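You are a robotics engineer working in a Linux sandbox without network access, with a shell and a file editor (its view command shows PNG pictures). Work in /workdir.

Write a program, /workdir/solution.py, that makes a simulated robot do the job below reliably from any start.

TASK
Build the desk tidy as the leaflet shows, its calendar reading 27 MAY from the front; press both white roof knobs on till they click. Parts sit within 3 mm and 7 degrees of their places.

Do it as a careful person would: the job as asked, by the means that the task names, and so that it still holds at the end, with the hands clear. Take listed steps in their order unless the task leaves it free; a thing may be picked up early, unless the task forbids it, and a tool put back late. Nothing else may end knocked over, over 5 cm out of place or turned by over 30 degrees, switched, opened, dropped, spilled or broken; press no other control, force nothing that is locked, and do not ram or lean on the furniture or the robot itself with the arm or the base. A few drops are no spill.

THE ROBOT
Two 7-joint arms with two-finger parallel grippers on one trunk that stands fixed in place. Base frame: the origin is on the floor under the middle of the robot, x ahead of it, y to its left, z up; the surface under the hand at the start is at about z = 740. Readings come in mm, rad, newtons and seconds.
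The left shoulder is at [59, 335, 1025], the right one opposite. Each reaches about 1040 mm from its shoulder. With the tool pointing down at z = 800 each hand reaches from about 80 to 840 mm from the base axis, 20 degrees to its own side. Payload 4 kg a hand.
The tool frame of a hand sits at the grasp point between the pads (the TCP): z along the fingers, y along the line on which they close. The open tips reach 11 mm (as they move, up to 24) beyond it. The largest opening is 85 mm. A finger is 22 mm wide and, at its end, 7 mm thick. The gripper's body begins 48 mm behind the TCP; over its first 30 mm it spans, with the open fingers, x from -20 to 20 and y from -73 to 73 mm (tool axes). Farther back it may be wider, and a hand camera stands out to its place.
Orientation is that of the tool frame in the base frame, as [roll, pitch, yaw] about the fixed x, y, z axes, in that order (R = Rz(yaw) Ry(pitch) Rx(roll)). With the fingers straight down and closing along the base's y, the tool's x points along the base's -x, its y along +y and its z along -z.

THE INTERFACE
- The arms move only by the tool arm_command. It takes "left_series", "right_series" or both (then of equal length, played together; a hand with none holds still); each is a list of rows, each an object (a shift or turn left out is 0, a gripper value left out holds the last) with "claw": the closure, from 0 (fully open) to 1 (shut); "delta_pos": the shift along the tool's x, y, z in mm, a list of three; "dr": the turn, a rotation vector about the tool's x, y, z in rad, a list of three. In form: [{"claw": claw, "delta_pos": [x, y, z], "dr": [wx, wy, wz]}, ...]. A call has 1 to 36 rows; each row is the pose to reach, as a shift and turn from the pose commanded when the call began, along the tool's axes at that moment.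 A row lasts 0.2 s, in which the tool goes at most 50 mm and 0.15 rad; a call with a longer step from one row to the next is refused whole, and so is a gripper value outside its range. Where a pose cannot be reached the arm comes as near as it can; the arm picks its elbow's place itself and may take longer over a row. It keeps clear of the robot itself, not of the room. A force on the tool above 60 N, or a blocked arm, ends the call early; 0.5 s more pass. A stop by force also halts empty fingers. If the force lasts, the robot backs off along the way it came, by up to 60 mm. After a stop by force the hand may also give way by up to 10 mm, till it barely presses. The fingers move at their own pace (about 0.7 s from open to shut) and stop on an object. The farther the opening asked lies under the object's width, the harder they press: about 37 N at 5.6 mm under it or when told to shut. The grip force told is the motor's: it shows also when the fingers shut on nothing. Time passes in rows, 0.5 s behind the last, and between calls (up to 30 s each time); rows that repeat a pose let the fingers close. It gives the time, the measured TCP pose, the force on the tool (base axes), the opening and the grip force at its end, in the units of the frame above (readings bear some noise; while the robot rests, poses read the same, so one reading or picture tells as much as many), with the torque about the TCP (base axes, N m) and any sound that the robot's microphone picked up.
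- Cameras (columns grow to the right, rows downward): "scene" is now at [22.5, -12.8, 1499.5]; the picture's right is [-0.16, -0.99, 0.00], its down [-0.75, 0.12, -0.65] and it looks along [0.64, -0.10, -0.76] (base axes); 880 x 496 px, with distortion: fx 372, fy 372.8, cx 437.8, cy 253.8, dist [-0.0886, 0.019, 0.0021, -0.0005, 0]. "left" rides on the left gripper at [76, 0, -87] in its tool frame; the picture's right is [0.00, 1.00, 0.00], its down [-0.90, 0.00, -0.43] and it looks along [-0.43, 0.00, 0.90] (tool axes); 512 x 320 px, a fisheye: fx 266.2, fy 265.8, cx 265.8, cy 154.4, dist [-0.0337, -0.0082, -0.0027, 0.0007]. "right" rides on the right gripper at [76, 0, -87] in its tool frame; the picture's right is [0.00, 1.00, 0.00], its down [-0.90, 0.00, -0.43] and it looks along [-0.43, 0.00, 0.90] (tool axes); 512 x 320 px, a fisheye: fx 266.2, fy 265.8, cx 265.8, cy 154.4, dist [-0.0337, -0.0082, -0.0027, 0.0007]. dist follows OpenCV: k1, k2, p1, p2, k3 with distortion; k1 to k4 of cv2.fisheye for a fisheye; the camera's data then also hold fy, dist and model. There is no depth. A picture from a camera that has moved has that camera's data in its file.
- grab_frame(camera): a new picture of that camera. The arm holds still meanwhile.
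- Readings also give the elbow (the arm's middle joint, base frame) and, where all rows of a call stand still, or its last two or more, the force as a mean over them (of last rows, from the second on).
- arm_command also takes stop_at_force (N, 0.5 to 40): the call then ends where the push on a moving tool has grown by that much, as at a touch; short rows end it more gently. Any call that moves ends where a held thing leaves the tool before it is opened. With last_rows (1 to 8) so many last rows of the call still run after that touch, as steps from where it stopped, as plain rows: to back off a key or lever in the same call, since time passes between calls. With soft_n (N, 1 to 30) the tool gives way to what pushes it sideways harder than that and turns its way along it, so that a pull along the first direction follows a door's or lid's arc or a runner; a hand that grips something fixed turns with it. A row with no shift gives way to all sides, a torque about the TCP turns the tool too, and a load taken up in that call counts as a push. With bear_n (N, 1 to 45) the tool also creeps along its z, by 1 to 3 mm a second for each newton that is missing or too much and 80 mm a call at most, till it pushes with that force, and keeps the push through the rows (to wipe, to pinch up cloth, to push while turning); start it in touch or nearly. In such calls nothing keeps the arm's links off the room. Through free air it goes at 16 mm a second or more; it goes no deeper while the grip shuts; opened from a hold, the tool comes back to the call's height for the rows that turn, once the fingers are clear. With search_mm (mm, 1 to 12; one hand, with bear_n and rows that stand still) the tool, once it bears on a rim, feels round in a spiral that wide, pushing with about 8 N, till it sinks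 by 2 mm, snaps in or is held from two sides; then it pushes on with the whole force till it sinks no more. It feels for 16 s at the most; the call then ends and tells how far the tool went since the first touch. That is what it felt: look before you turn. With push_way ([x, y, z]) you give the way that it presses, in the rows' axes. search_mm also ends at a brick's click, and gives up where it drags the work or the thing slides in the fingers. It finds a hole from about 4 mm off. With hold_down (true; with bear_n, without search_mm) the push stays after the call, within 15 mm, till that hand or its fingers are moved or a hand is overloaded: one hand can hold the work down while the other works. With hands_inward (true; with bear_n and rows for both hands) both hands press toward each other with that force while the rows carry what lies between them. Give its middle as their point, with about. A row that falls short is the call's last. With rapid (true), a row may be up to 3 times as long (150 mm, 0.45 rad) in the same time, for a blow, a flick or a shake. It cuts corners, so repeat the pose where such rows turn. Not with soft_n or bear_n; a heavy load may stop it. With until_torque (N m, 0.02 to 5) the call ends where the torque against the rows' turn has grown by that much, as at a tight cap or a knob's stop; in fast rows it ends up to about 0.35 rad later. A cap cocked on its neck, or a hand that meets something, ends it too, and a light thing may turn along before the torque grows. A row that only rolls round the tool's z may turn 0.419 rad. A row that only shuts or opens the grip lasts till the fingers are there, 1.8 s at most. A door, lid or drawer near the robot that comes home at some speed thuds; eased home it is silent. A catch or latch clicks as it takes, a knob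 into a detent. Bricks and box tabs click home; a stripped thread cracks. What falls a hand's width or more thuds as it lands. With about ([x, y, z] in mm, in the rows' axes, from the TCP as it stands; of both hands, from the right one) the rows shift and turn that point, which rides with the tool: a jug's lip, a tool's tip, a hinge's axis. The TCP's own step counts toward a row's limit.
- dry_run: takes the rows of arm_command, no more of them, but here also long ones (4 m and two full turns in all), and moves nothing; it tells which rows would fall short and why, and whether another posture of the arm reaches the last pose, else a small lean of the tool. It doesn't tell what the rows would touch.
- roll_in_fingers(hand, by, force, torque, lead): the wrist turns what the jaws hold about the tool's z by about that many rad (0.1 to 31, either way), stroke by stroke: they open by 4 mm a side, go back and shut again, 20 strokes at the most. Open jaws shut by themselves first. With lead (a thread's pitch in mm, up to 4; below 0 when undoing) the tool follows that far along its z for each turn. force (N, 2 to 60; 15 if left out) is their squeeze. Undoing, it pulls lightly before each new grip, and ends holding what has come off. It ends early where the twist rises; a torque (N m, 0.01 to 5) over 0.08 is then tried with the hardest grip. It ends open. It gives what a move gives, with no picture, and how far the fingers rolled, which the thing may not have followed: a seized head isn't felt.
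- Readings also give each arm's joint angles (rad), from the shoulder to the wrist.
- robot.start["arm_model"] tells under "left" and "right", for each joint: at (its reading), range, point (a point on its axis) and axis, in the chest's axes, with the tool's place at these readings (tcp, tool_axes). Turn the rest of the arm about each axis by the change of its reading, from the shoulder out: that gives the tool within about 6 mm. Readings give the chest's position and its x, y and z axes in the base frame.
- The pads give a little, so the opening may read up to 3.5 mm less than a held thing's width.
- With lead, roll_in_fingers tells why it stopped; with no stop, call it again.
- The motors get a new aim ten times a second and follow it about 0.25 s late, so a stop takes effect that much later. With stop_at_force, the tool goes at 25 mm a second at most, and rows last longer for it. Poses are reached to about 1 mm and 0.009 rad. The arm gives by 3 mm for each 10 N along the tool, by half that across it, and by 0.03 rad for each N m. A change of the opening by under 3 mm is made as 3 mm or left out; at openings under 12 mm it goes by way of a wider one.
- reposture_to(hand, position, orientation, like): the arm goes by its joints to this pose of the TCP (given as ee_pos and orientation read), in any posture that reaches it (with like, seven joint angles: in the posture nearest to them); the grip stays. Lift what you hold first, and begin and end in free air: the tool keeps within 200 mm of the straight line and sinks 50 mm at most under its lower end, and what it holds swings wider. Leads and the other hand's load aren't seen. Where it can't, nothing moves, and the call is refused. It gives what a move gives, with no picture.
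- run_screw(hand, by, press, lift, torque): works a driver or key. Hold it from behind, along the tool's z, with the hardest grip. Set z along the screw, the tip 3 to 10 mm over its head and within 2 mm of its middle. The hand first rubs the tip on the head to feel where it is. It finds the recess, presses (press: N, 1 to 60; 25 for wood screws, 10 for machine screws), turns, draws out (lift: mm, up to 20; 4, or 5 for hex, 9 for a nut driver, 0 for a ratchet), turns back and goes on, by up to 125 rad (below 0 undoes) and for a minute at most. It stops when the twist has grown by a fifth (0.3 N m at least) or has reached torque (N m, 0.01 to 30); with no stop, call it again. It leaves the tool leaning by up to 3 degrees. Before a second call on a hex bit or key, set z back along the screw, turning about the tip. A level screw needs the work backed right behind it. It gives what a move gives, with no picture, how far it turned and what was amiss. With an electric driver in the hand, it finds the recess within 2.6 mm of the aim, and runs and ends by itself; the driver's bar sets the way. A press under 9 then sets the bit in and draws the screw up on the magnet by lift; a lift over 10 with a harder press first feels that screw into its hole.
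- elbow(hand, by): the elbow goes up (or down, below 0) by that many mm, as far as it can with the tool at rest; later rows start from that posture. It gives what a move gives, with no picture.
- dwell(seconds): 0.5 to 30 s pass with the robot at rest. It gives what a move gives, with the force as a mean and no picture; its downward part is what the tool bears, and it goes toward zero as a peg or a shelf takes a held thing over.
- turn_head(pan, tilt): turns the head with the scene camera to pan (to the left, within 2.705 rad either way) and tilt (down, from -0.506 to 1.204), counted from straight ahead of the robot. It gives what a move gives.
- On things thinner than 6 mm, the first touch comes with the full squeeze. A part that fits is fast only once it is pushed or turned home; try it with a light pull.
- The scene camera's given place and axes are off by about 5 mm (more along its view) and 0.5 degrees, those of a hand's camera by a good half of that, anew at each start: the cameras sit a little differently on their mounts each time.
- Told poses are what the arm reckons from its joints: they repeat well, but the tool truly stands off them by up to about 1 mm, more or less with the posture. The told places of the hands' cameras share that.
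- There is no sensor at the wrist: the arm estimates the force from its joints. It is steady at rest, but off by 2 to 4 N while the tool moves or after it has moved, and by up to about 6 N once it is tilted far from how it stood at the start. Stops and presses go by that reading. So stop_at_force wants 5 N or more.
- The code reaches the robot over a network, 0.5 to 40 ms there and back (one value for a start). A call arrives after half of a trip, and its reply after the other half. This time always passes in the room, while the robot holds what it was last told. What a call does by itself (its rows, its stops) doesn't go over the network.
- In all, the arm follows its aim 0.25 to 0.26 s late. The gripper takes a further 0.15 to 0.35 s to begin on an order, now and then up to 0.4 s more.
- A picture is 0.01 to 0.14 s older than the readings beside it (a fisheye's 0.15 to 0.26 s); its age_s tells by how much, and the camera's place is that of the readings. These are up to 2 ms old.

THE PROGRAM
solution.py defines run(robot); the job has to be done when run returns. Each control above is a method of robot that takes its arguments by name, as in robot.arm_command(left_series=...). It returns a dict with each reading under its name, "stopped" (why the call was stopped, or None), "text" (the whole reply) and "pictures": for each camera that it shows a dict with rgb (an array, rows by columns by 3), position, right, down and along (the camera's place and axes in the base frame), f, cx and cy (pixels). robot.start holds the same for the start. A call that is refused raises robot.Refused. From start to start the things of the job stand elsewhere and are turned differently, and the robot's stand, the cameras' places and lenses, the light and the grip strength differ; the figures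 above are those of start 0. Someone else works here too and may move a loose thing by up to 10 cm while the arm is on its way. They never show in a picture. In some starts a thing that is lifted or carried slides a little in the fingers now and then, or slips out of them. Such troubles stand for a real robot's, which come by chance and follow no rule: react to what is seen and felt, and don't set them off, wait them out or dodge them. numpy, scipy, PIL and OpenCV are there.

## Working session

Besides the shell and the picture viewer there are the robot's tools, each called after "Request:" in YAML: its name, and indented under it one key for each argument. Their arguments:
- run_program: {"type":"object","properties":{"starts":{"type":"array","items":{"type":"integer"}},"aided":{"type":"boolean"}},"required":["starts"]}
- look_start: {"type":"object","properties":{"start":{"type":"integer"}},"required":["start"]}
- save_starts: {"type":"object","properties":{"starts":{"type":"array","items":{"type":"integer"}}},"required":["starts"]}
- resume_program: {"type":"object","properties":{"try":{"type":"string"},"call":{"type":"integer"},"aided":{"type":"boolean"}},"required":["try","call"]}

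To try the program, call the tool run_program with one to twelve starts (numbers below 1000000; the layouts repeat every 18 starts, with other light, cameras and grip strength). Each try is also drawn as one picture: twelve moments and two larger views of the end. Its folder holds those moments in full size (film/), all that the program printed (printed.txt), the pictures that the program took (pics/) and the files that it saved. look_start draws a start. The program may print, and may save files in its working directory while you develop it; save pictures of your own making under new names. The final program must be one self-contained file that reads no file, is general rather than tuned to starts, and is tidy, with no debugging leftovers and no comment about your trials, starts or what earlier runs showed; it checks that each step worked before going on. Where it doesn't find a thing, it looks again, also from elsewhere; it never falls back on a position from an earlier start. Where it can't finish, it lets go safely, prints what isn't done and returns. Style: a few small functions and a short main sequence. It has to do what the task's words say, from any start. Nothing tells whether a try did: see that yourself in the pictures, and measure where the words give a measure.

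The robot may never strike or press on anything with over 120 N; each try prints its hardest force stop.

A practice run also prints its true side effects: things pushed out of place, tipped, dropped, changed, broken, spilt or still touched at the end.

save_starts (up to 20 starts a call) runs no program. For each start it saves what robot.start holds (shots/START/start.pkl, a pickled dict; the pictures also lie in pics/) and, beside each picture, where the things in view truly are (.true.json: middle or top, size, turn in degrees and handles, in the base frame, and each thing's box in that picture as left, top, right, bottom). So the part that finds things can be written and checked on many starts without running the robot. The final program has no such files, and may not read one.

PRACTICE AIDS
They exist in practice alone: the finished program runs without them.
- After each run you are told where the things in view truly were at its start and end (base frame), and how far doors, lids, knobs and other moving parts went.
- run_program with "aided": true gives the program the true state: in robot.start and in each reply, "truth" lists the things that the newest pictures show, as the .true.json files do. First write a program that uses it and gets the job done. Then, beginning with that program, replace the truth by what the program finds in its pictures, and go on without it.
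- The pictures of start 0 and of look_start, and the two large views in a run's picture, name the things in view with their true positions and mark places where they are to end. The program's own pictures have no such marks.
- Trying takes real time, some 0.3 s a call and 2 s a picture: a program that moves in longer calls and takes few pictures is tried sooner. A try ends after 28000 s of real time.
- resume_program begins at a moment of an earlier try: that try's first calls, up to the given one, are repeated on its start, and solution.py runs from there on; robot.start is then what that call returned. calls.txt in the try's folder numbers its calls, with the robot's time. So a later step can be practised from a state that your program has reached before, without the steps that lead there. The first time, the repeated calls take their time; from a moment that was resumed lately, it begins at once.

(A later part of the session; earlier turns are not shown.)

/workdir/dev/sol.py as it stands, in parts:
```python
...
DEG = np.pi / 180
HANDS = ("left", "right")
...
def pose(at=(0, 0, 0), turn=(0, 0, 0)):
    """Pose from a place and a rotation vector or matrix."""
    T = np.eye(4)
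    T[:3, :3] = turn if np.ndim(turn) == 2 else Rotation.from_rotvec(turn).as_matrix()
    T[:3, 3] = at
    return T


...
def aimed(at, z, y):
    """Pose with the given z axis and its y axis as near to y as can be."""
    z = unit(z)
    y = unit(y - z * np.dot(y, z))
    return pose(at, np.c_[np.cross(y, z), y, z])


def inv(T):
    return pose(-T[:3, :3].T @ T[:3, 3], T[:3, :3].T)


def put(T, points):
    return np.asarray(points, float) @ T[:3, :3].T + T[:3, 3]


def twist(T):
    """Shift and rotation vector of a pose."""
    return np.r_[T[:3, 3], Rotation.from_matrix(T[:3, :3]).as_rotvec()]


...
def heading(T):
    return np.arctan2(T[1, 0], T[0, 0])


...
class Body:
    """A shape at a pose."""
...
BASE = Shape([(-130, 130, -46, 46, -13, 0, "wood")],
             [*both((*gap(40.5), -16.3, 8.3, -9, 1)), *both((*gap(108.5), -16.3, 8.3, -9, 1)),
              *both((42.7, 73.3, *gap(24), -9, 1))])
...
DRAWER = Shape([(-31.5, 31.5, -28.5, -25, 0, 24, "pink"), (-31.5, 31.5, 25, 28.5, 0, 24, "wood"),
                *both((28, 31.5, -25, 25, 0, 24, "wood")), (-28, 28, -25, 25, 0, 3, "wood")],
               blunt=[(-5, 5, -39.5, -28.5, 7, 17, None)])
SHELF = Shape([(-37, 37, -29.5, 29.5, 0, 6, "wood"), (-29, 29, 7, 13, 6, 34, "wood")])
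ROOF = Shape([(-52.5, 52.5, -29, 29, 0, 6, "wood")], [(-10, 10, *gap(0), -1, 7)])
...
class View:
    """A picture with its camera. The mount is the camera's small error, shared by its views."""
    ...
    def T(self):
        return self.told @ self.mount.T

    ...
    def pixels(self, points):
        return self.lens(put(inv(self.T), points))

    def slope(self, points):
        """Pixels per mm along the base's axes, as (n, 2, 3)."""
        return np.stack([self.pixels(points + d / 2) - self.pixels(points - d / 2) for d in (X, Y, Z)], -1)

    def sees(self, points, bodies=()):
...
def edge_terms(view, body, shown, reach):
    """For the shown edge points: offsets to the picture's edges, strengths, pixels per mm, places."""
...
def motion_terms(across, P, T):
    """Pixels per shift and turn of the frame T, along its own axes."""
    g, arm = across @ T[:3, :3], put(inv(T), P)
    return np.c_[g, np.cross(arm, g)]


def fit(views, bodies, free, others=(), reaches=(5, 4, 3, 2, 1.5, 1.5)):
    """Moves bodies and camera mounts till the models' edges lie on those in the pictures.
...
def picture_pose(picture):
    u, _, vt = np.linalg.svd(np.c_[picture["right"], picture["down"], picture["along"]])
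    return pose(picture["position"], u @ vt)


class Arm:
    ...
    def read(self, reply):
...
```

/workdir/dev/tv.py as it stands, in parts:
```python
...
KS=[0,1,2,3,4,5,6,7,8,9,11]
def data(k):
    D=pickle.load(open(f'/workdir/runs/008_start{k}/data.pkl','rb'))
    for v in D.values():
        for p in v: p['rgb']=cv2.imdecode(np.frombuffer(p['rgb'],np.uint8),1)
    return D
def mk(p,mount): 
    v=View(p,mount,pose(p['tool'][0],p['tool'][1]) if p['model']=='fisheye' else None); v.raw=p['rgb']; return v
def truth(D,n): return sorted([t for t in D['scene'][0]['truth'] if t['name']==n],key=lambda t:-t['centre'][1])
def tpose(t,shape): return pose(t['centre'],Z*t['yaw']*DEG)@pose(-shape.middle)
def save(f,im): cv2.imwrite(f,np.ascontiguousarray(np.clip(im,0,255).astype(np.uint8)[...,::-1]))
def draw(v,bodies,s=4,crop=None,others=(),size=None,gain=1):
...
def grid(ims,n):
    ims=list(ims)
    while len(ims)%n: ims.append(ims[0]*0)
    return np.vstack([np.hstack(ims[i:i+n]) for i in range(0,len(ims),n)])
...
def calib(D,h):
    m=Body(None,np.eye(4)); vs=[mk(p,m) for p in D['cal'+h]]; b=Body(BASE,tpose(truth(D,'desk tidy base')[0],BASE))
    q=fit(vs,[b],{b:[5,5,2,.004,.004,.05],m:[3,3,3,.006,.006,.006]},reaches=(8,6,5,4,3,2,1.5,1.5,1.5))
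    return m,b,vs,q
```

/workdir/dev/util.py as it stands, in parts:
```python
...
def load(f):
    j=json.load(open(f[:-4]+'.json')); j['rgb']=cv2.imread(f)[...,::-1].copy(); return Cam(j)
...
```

```bash
cd /workdir; cut -c1-125 runs/010_start3/log.txt | head -62
```

```text
jump right [ 210. -410. 1050.] dt 6.4 dq 1.97 [ 0.2  -0.3  -0.2  -3.59  2.    1.  ] q [-0.49 -0.34 -0.    2.11 -0.01  1.37 -0
jump left [ 210.  410. 1050.] dt 12.3 dq 1.79 [ 0.3   0.1   0.    0.59 -2.    0.  ] q [ 0.49 -0.34  0.    2.11  0.    1.37  0
jump left [585.08  46.92 885.7 ] dt 8.9 dq 2.41 [-0.38  0.28 -0.6   1.47 -0.74 -1.23] q [-0.74  0.87  0.05  1.12  0.42  1.26 
jump left [575.43  91.7  885.7 ] dt 7.1 dq 2.18 [ 0.27 -0.2  -0.1   0.77 -2.38 -1.37] q [-0.38  0.53 -0.02  1.83 -0.14  0.34 
jump left [614.93 103.2  885.7 ] dt 5.5 dq 1.66 [ 0.27 -0.2  -0.    0.69  0.79 -2.74] q [-0.15  0.88 -0.03  1.1  -0.43  1.28 
no pose 180 25 0
no pose 180 25 1.2
jump left [591.34 138.76 884.29] dt 9.5 dq 3.01 [-0.14 -0.26 -0.29 -1.33 -0.12  2.08] q [-0.26  0.6   0.02  1.62 -0.29  0.7  
jump left [547.88  40.05 885.1 ] dt 7.2 dq 2.20 [-0.28 -0.45  0.6  -0.13  1.78  2.83] q [-0.63  0.61  0.    1.61  0.27  0.7  
no pose 180 0 0
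jump left [509.9 230.  925. ] dt 4.6 dq 1.31 [ 0.    0.9   0.    0.41 -0.   -2.  ] q [-0.23  0.48  0.02  1.65 -0.01  1.02 -0.
stay [ 0.    0.6  -0.1   0.41 -0.   -2.  ]
stay [ 0.    0.6  -0.1   0.41 -0.   -2.  ]
stay [ 0.    0.6  -0.1   0.41 -0.   -2.  ]
fix [ 0.2  -0.5  -0.1   0.41 -0.   -3.  ] vs aim [ 0.2   0.1  -0.2   0.81 -0.   -5.  ]
fix [ 0.2  -0.5  -0.2  -0.41 -0.    5.  ] vs aim [ 0.4  -0.4  -0.4   0.41 -0.    0.  ]
fix [-0.5   0.7   1.   -0.59  0.   -4.  ] vs aim [-0.1   0.3   0.6  -0.19 -0.   -4.  ]
fix [ 0.2  -0.5  -0.8   0.59  0.    5.  ] vs aim [ 0.1  -0.2  -0.2   0.41  0.    1.  ]
fix [ 0.    0.4   0.    0.41 -0.   -4.  ] vs aim [ 0.1   0.2  -0.2   0.81 -0.   -3.  ]
fix [ 0.1  -0.5   0.1  -0.59 -0.    5.  ] vs aim [ 0.2  -0.3  -0.1   0.22 -0.    2.  ]
down3 [ 0.1 -0.7 -0.2 -0.6  2.   5. ] [1.7 0.9 1.1]
down3 [ 0.2  -0.5   0.5  -0.59 -0.    5.  ] [ 0.9 -0.1 -0.6]
down3 [ 0.4 -0.4 -0.1 -0.6  2.   5. ] [1.  0.7 1.6]
down3 [ 0.2 -0.4  0.2 -0.6  2.   5. ] [ 2.4  1.  -0.9]
down3 [ 0.3 -0.7  0.1 -0.6  2.   5. ] [ 2.4  0.9 -0.1]
down3 [-0.2  -0.7   0.1  -0.59 -0.    5.  ] [ 1.8  1.7 -0.7]
down3 [-0.2 -0.6 -0.1 -0.6  2.   5. ] [1.4 0.3 0.1]
down3 [ 0.  -0.4 -0.3 -0.6  2.   5. ] [0.9 0.2 0.3]
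down15f [ 0.2 -0.7  0.  -0.6  2.   5. ] [ 1.9 -0.1  0.4] 74.1
down15f [-0.2 -0.6 -0.3 -0.6  2.   5. ] [ 1.7  0.3 -0.2] 75.3
down15f [-0.3 -0.7  0.1 -0.6  2.   5. ] [2.5 1.4 1.2] 76.4
up20 [-0.6  -0.3  -0.2  -0.59 -0.    5.  ] [ 0.8  0.9 -0.7] 77.2
up20 [ 0.1   0.5   0.2  -0.59 -2.    5.  ] [ 1.4 -0.1 -0.5] 77.9
up20 [-0.5   0.    0.7  -0.59 -0.    5.  ] [ 2.   1.9 -1.1] 78.6
up20 [-0.1   0.1   0.1  -0.59 -0.    5.  ] [ 1.5  0.  -0.2] 79.4
x.5 [-0.5   0.1  -0.1  -0.59 -0.    5.  ] [1.3 0.1 0.1]
x.5 [-0.1   0.   -0.4  -0.59 -0.    5.  ] [ 0.4  1.1 -1.5]
x.5 [-0.6   0.   -0.3  -0.59 -0.    5.  ] [ 0.6  1.  -1.6]
x.5 [ 0.    0.   -0.1  -0.59 -0.    5.  ] [ 1.   1.7 -0.8]
x.5 [-0.6   0.   -0.1  -0.59 -0.    5.  ] [ 0.9  1.7 -0.8]
x.5 [-0.1   0.1  -0.3  -0.59 -0.    5.  ] [ 0.8  0.2 -0.5]
grip 40 40.1 [-0.2   0.1  -0.3  -0.59 -0.    5.  ] 85.1
grip 20 20.1 [-0.2   0.1  -0.3  -0.59 -0.    5.  ] 86.3
grip 12 11.9 [-0.1   0.1  -0.3  -0.59 -0.    5.  ] 88.5
grip 9 8.5 [-0.1   0.1  -0.3  -0.59 -0.    5.  ] 89.8
grip 0 0.0 [-0.2   0.1  -0.3  -0.59 -0.    5.  ] 90.9
grip 85 85.3 [-0.2   0.1  -0.3  -0.59 -0.    5.  ] 93.7
jump left [ 210.  410. 1050.] dt 2.8 dq 0.81 [-1.   -0.5  -0.2  -0.59 -0.    5.  ] q [ 0.5  -0.34  0.    2.11  0.    1.37  0.
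jump right [616.39  46.52 885.47] dt 95.5 dq 1.38 [-1.29  1.28 -0.17  2.38  0.9   0.33] q [ 0.38  1.05  0.05  0.75  0.41  1.4
jump right [577.37  55.15 885.47] dt 5.7 dq 1.69 [ 0.33 -0.05  0.63 -1.29  0.87  1.25] q [ 0.63  0.67  0.01  1.54  0.02  0.48
jump right [579.24  95.07 885.47] dt 5.9 dq 1.77 [-0.14 -0.17  0.43  0.76  1.3  -1.67] q [ 0.89  1.03 -0.02  0.79 -0.44  1.37
no pose 180 25 0
no pose 180 25 1.2
jump right [538.37  94.99 883.17] dt 8.9 dq 2.79 [-0.17  0.21 -0.07 -0.06  0.38 -4.17] q [ 0.81  0.74 -0.    1.37 -0.26  0.77
jump right [603.34   6.42 882.88] dt 6.8 dq 2.05 [-0.44  0.08  0.22  0.78 -1.24 -1.47] q [ 0.48  0.72 -0.03  1.41  0.31  0.74
no pose 180 0 0
jump right [ 663.15 -183.91  817.01] dt 9.6 dq 3.06 [ 0.05 -0.19 -0.01  3.84 -0.93  1.76] q [ 0.01  0.88  0.02  1.38  0.59  0
jump right [ 663.15 -183.91  907.01] dt 1.3 dq 0.17 [-0.05  0.21  0.19  4.15 -2.73  0.93] q [ 0.02  0.75  0.    1.31  0.53  1
jump right [ 647.83 -137.22  818.94] dt 4.1 dq 1.20 [-0.43  0.52  0.26 -1.28  4.23  1.64] q [ 0.48  0.82  0.04  1.49 -0.67  0
jump right [ 647.83 -137.22  908.94] dt 1.3 dq 0.17 [ 0.27  0.02  0.16 -0.86 -4.65 -0.34] q [ 0.48  0.69  0.04  1.42 -0.56  0
jump right [ 657.08 -139.11  822.13] dt 6.4 dq 1.97 [-0.28  0.01 -0.63 -0.53  4.12  2.21] q [ 0.46  0.91 -0.01  1.22 -0.37  0
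jump right [ 657.08 -139.11  912.13] dt 1.3 dq 0.19 [-0.28  0.21  0.17  0.81 -0.06 -3.94] q [ 0.45  0.81  0.01  1.12 -0.35  1
```

```bash
cd /workdir/dev; python - <<'E'
s=open('tv.py').read()
s=s.replace("def data(k):\n    D=pickle.load(open(f'/workdir/runs/008_start{k}/data.pkl','rb'))","def data(k,r=8):\n    D=pickle.load(open(f'/workdir/runs/{r:03d}_start{k}/data.pkl','rb'))")
s=s.replace("""    v=View(p,mount,pose(p['tool'][0],p['tool'][1]) if p['model']=='fisheye' else None); v.raw=p['rgb']; return v""","""    if p['model']=='fisheye':
        tool=pose(*p['tool']); v=View(p,tool@p.get('camera',CAM0),mount,tool,p.get('width',85.))
    else: v=View(p,picture_pose(p),mount)
    v.raw=p['rgb']; return v
CAM0=aimed([76.3,0,-86.1],[-.4305,0,.9026],np.array([-.9026,0,-.4305]))""")
open('tv.py','w').write(s)
E
cat > t1.py <<'E'
from tv import *
for k in (2,3,7):
  D=data(k,10); t=truth(D,'desk tidy base')[0]
  for h in HANDS:
    m,b,vs,q=calib(D,h); print(k,h,'%.2f'%q[0],twist(m.T)*[1,1,1,57,57,57],b.T[:3,3]-t['centre'],'%.1f'%((heading(b.T)/DEG-t['yaw']+180)%360-180))
    for p in D['cal'+h]+D['early'+h]:
        v=mk(p,m)
        c=Body(BASE,b.T.copy()); q=fit([v],[c],{c:[5,5,5,1e-4,1e-4,.05]},reaches=(5,4,3,2,1.5,1.5)); 
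        print('  %.2f'%q[0],twist(inv(b.T)@c.T)[[0,1,2,5]]*[1,1,1,57],p['q'][6].round(1))
E
python t1.py
```

```text
2 left 0.95 [ 0.23 -0.22 -0.51  0.16  0.05  0.15] [0.38 0.17 7.31] -0.4
  1.00 [-0.16  0.06 -0.11  0.01] -1.7
  0.99 [ 0.12 -0.03 -0.32  0.05] 0.0
  0.94 [-0.19 -0.02  0.14 -0.02] 1.8
  0.92 [ 0.2  -0.04 -0.03 -0.02] -1.1
  0.93 [ 0.11  0.08 -0.11  0.  ] 1.1
  1.00 [ 0.29 -0.8  -0.63  0.02] -1.7
  0.98 [-0.04  0.18 -0.05  0.  ] 0.0
2 right 0.98 [ 1.39  1.78  3.78 -0.38  0.02 -0.34] [0.1  0.06 6.62] -0.2
  1.00 [ 0.07  0.01 -0.2   0.  ] -1.7
  1.00 [-0.26 -0.15 -0.35 -0.  ] -0.1
  1.00 [ 0.21 -0.06  0.   -0.05] 1.7
  0.97 [-0.18  0.11 -0.09  0.03] -1.1
  0.91 [ 0.16  0.09  0.21 -0.01] 1.0
  0.99 [-0.02  0.07 -0.32 -0.09] -1.7
  0.99 [-0.19 -0.15 -0.28  0.03] -0.1
3 left 0.97 [ 1.03  0.33  0.35 -0.03 -0.14 -0.13] [-0.3  -0.14  7.47] 0.4
  1.00 [0.02 0.02 0.17 0.05] -1.9
  0.99 [ 0.31 -0.07 -0.18  0.01] 0.3
  1.00 [-0.05 -0.01  0.09 -0.05] 1.9
  0.92 [-0.03 -0.03 -0.23 -0.04] -1.1
  0.95 [-0.03  0.08 -0.04  0.  ] 1.1
  1.00 [-0.2   0.01  0.03  0.03] -1.9
  0.99 [ 0.45 -0.08 -0.15  0.03] 0.3
3 right 0.95 [ 0.97 -0.28 -5.85 -0.22 -0.14  0.33] [-0.79  0.2   6.96] -0.3
  0.97 [-0.3   0.09 -0.18 -0.03] -1.7
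  0.99 [ 0.07 -0.08 -0.05  0.  ] -0.0
  0.99 [0.29 0.26 0.1  0.07] 1.7
  0.88 [ 0.01 -0.1  -0.06 -0.08] -1.1
  0.92 [-0.15 -0.1  -0.13  0.01] 1.0
  0.98 [-2.16 -1.47  0.21  0.26] -1.7
  0.99 [-0.11  0.11  0.06  0.02] -0.0
7 left 0.94 [-1.1  -1.58  0.56 -0.18  0.14 -0.55] [ 0.37 -0.21  7.05] -0.2
  0.97 [0.12 0.04 0.02 0.03] -1.9
  1.00 [-0.03 -0.05 -0.04  0.  ] -1.2
  0.95 [-0.01  0.08  0.08  0.1 ] 1.8
  0.85 [-0.09 -0.02 -0.   -0.03] -1.0
  0.97 [ 0.02 -0.06 -0.09 -0.06] 1.1
  0.97 [ 0.12  0.1  -0.04 -0.06] -1.9
  1.00 [ 0.12 -0.32  0.07  0.04] -1.2
7 right 0.93 [ 1.09  1.14 -1.94 -0.04 -0.02 -0.14] [-0.14 -0.31  6.99] 0.1
  0.97 [0.72 0.14 0.12 0.08] -1.9
  0.98 [ 0.03 -0.    0.16 -0.03] -0.2
  1.00 [-0.25 -0.02  0.29  0.02] 1.8
  0.93 [-0.1  -0.07 -0.05 -0.02] -1.0
  0.92 [ 0.51 -0.03 -0.22  0.08] 1.1
  0.97 [ 0.4   0.65 -0.27 -0.01] -1.9
  0.98 [-0.01 -0.14  0.23 -0.01] -0.2
```

```bash
cd /workdir/dev; cat > t2.py <<'E'
from tv import *
ims=[]
for k in (2,3,7):
    D=data(k,10); print({n:len(v) for n,v in D.items()})
    for n in ('calendar shelf','little drawer','roof','flower'):
        for p in D.get(n,[])[:4]:
            if k==7 or n in('roof','flower'): ims.append(cv2.resize(p['rgb'][50:270,146:386],None,fx=1.5,fy=1.5,interpolation=cv2.INTER_CUBIC))
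save('/tmp/a.png',grid(ims[:20],5))
E
python t2.py
```

```text
{'scene': 1, 'earlyleft': 2, 'calleft': 5, 'fingers': 3, 'earlyright': 2, 'calright': 5, 'little drawer': 4, 'calendar shelf': 4, 'roof': 3}
{'scene': 1, 'earlyleft': 2, 'calleft': 5, 'fingers': 3, 'earlyright': 2, 'calright': 5, 'little drawer': 4, 'calendar shelf': 2, 'roof': 4}
{'scene': 1, 'earlyleft': 2, 'calleft': 5, 'fingers': 3, 'earlyright': 2, 'calright': 5, 'little drawer': 4, 'calendar shelf': 4, 'roof': 4}
```

View /tmp/a.png

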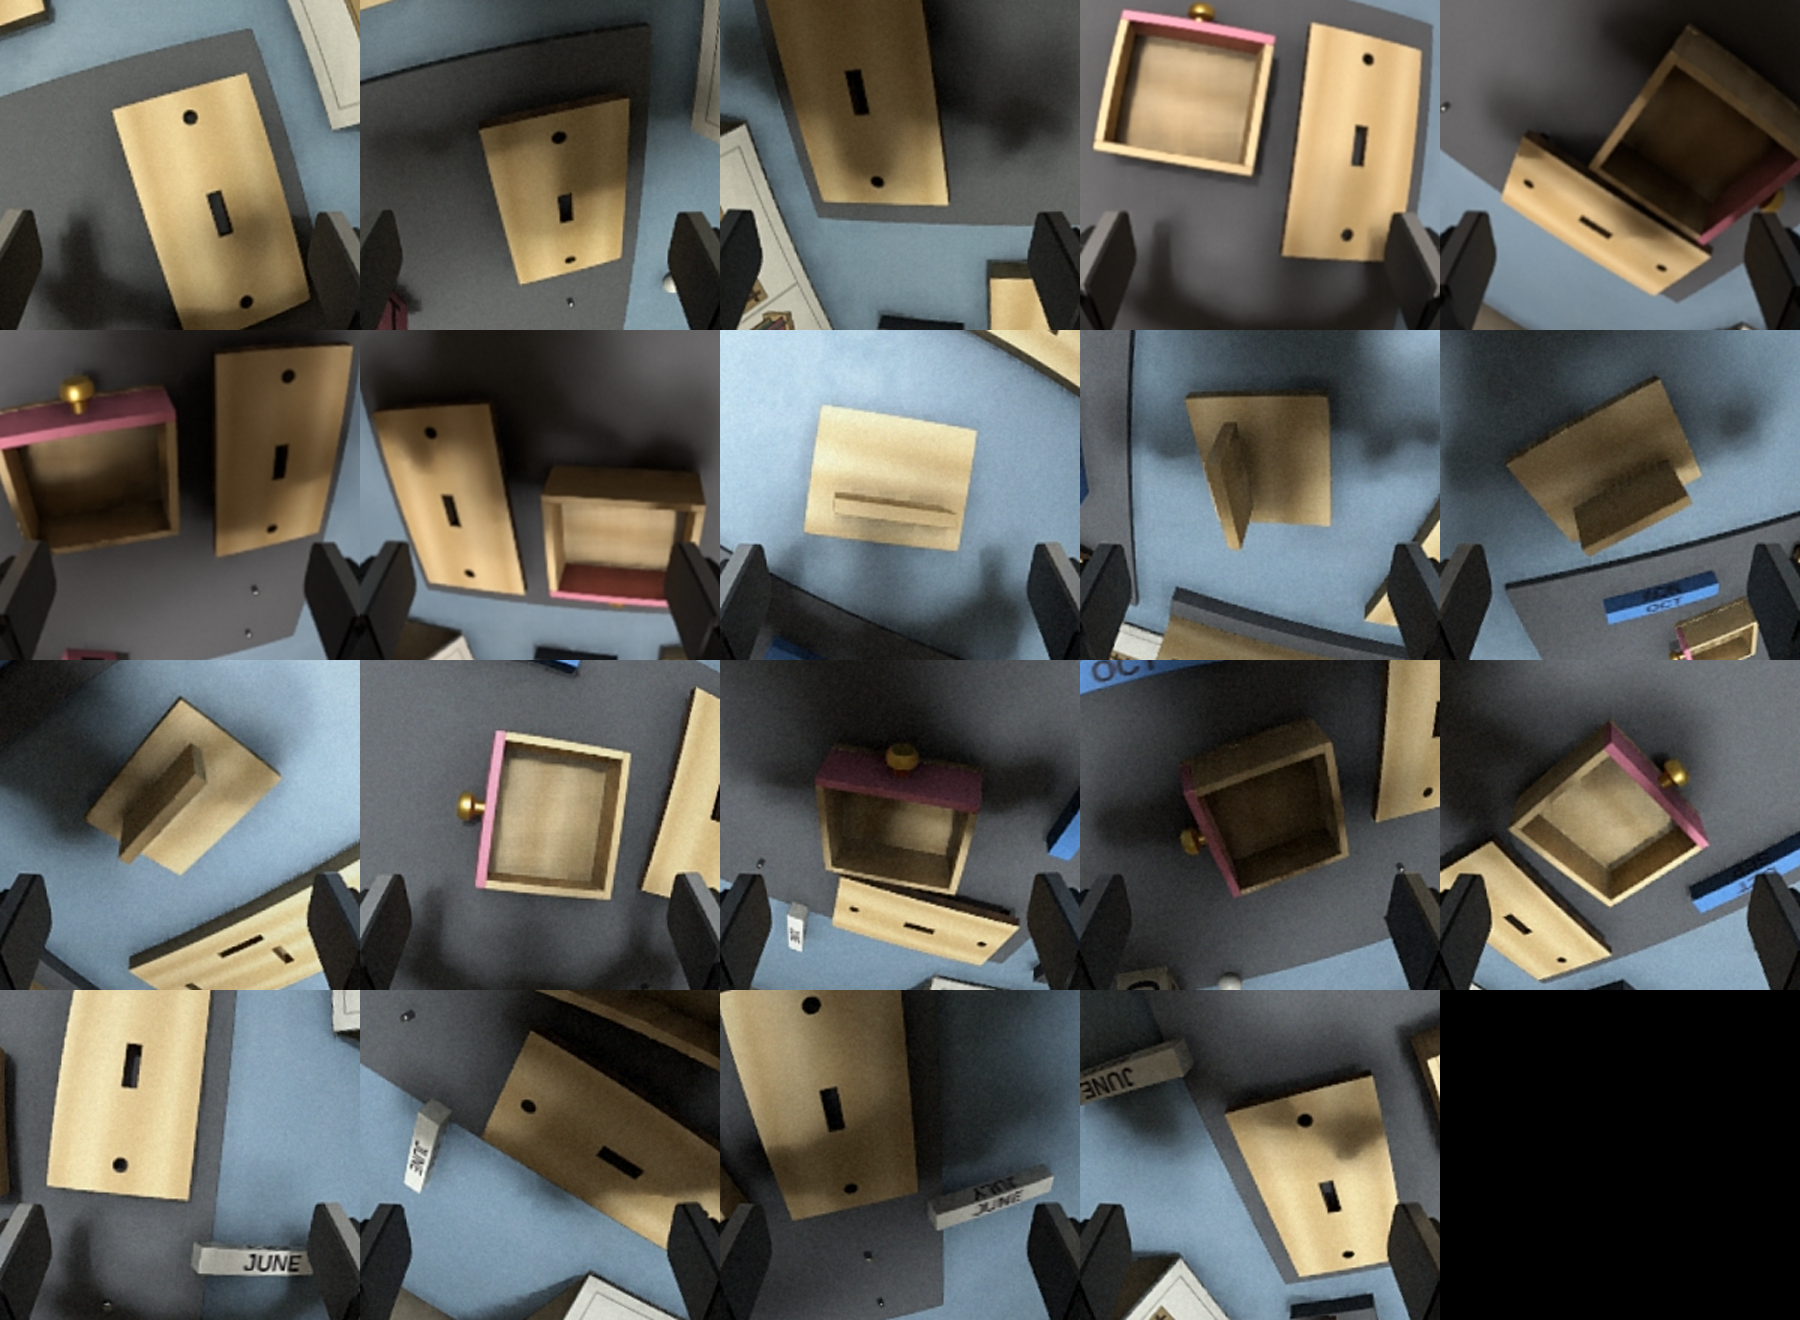

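```bash
cd /workdir/dev; cat >> tv.py <<'E'
def measure(sets,shape,iters=4,label=''):
    """sets: [(views, body)]; shifts of each coordinate plane of the shape, with the poses"""
    P0=shape.points.copy(); planes=sorted({(k,round(p[k],2)) for p,a in zip(P0,shape.along) for k in range(3) if not a[k]}); n=len(planes)
    M=np.zeros((len(P0),3,n))
    for i,(p,a) in enumerate(zip(P0,shape.along)):
        for k in range(3):
            if not a[k]: M[i,k,planes.index((k,round(p[k],2)))]=1
    d=np.zeros(n); N=n+6*len(sets)
    shown={(id(v),id(b)):v.sees(put(b.T,P0),[b]+list(getattr(b,'others',[]))) for vs,b in sets for v in vs}
    for reach in (4,3,3,2,2,1.5,1.5,1.5):
        shape.points=P0+M@d; A=[];y=[];w=[]
        for j,(vs,b) in enumerate(sets):
            for v in vs:
                m=shown[id(v),id(b)]
                if not m.any(): continue
                off,st,ac,P=edge_terms(v,b,m,reach); r=np.zeros((len(P),N)); r[:,:n]=np.einsum('ni,nij->nj',ac@b.T[:3,:3],M[m]); r[:,n+6*j:n+6*j+6]=motion_terms(ac,P,b.T)
                A.append(r);y.append(off);w.append(st)
        A=np.vstack(A);y=np.concatenate(y);w=np.concatenate(w); pr=np.r_[np.ones(n)*.3,np.tile([.05,.05,.05,1e5,1e5,10],len(sets))]; s=np.zeros(N)
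        for sc in (reach,reach/2,reach/4):
            ww=4*w/(1+((y-A@s)/sc)**2)**2; H=A.T*ww@A; s=np.linalg.solve(H+np.diag(pr),A.T@(ww*y)-pr*np.r_[d,np.zeros(N-n)])
        d+=s[:n]
        for j,(vs,b) in enumerate(sets): b.T=b.T@pose(s[n+6*j:][:3],s[n+6*j:][3:6])
    for k in range(3): print(label,'xyz'[k],' '.join('%g>%.1f(%d)'%(v,v+d[i],H[i,i]/10) for i,(kk,v) in enumerate(planes) if kk==k))
    print(label,'z0',[round(b.T[2,3],1) for _,b in sets])
    shape.points=P0
def onz(v,uv,z):
    P=np.array([600,0,z],float) if not v.fisheye else put(v.T,Z*200)*[1,1,0]+Z*z
    for i in range(30):
        P[:2]+=np.clip(np.linalg.solve(v.slope(P[None])[0][:,:2],uv-v.pixels(P)),-60,60)
    return P
E
cat > t2.py <<'E'
from tv import *
S={'calendar shelf':[],'little drawer':[],'roof':[],'base':[]}
for k in (2,3,7):
    D=data(k,10); m,b,vs,q=calib(D,'right'); S['base'].append((vs,b))
    print([ (t['name'],t['size']) for t in D['scene'][0]['truth']][-6:]) if k==2 else 0
    for n,sh in (('calendar shelf',SHELF),('little drawer',DRAWER)):
        vs=[mk(p,m) for p in D[n]]; t=truth(D,n)[0]; b=Body(sh,tpose(t,sh)); q=fit(vs,[b],{b:[3,3,1,.003,.003,.05]}); S[n].append((vs,b)); print(n,q)
    vs=[mk(p,m) for p in D['roof']]; best=(0,None)
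    c=np.array(truth(D,'tidy back wall')[0]['centre'])+[-10,-260,0]
    g=np.mgrid[-60:60:2,-90:90:2].reshape(2,-1).T; P=np.c_[g+c[:2],np.full(len(g),752)]
    for dx in range(-40,41,8):
      for dy in range(-40,41,8):
        b=Body(ROOF,pose([c[0]+dx,c[1]+dy,746],-Z*np.pi/2)); q=fit(vs[:1],[b],{b:[5,5,.1,.001,.001,.1]},reaches=(8,5,2))[0]
        if q>best[0]: best=(q,b)
    b=best[1]; q=fit(vs,[b],{b:[3,3,2,.003,.003,.05]}); S['roof'].append((vs,b)); print('roof',q,b.T[:3,3],heading(b.T)/DEG)
for n,sh in (('calendar shelf',SHELF),('little drawer',DRAWER),('roof',ROOF),('base',BASE)): measure(S[n],sh,label=n)
ims=[draw(v,[b],s=4,size=(450,450),gain=1.4) for n in list(S)[:3] for vs,b in S[n][2:] for v in vs[:4]]
save('/tmp/a.png',grid(ims,4))
E
python t2.py
```

```text
[('little drawer', [63.0, 68.0, 24.0]), ('calendar shelf', [74.0, 59.0, 34.0]), ('green month bar', [72.0, 12.0, 12.0]), ('blue month bar', [72.0, 12.0, 12.0]), ('white month bar', [72.0, 12.0, 12.0]), ('pink date cube', [36.0, 36.0, 36.0])]
calendar shelf [np.float64(0.615819209039548)]
little drawer [np.float64(0.9053627760252366)]
roof [np.float64(0.8922018348623854)] [ 787.89 -277.14  752.95] -89.96728500875122
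calendar shelf [np.float64(0.5382653061224489)]
little drawer [np.float64(0.71412680756396)]
roof [np.float64(0.20754716981132076)] [ 692.57 -181.64  746.95] -93.179892420811
calendar shelf [np.float64(0.5170532060027285)]
little drawer [np.float64(0.7757510729613734)]
roof [np.float64(0.8313953488372093)] [ 653.51 -182.37  753.36] -91.26855118676266
calendar shelf x -37>-36.9(39) -29>-24.9(12) 29>24.8(14) 37>37.0(72)
calendar shelf y -29.5>-30.1(72) 7>7.8(75) 13>13.6(104) 29.5>28.7(77)
calendar shelf z 0>0.4(11) 6>5.8(47) 34>33.8(25)
calendar shelf z0 [np.float64(740.3), np.float64(739.0), np.float64(740.5)]
little drawer x -31.5>-31.5(83) -28>-28.1(78) 28>28.0(88) 31.5>31.5(80)
little drawer y -28.5>-28.7(92) -25>-24.7(94) 25>24.9(111) 28.5>28.4(103)
little drawer z 0>-0.3(9) 3>3.6(28) 24>23.6(124)
little drawer z0 [np.float64(740.7), np.float64(746.8), np.float64(747.2)]
roof x -52.5>-52.1(68) -10>-9.2(2) 10>9.2(3) 52.5>52.0(50)
roof y -29>-29.0(160) -3.3>-3.2(22) 3.3>3.1(21) 29>29.1(110)
roof z 0>0.1(4) 6>5.9(72)
roof z0 [np.float64(753.1), np.float64(746.4), np.float64(753.8)]
base x -130>-130.0(43) -111.8>-111.8(13) -105.2>-105.4(13) -73.3>-72.8(2) -43.8>-43.9(15) -42.7>-42.3(2) -37.2>-37.3(17) 37.2>37.3(19) 42.7>42.3(2) 43.8>43.8(11) 73.3>72.9(2) 105.2>105.5(11) 111.8>111.9(15) 130>130.0(38)
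base y -46>-46.0(273) -16.3>-16.4(11) 8.3>8.1(11) 20.7>20.9(52) 27.3>27.4(40) 46>46.0(260)
base z -13>-12.2(5) -9>-9.0(0) 0>-0.8(97)
base z0 [np.float64(753.4), np.float64(753.8), np.float64(753.7)]
```

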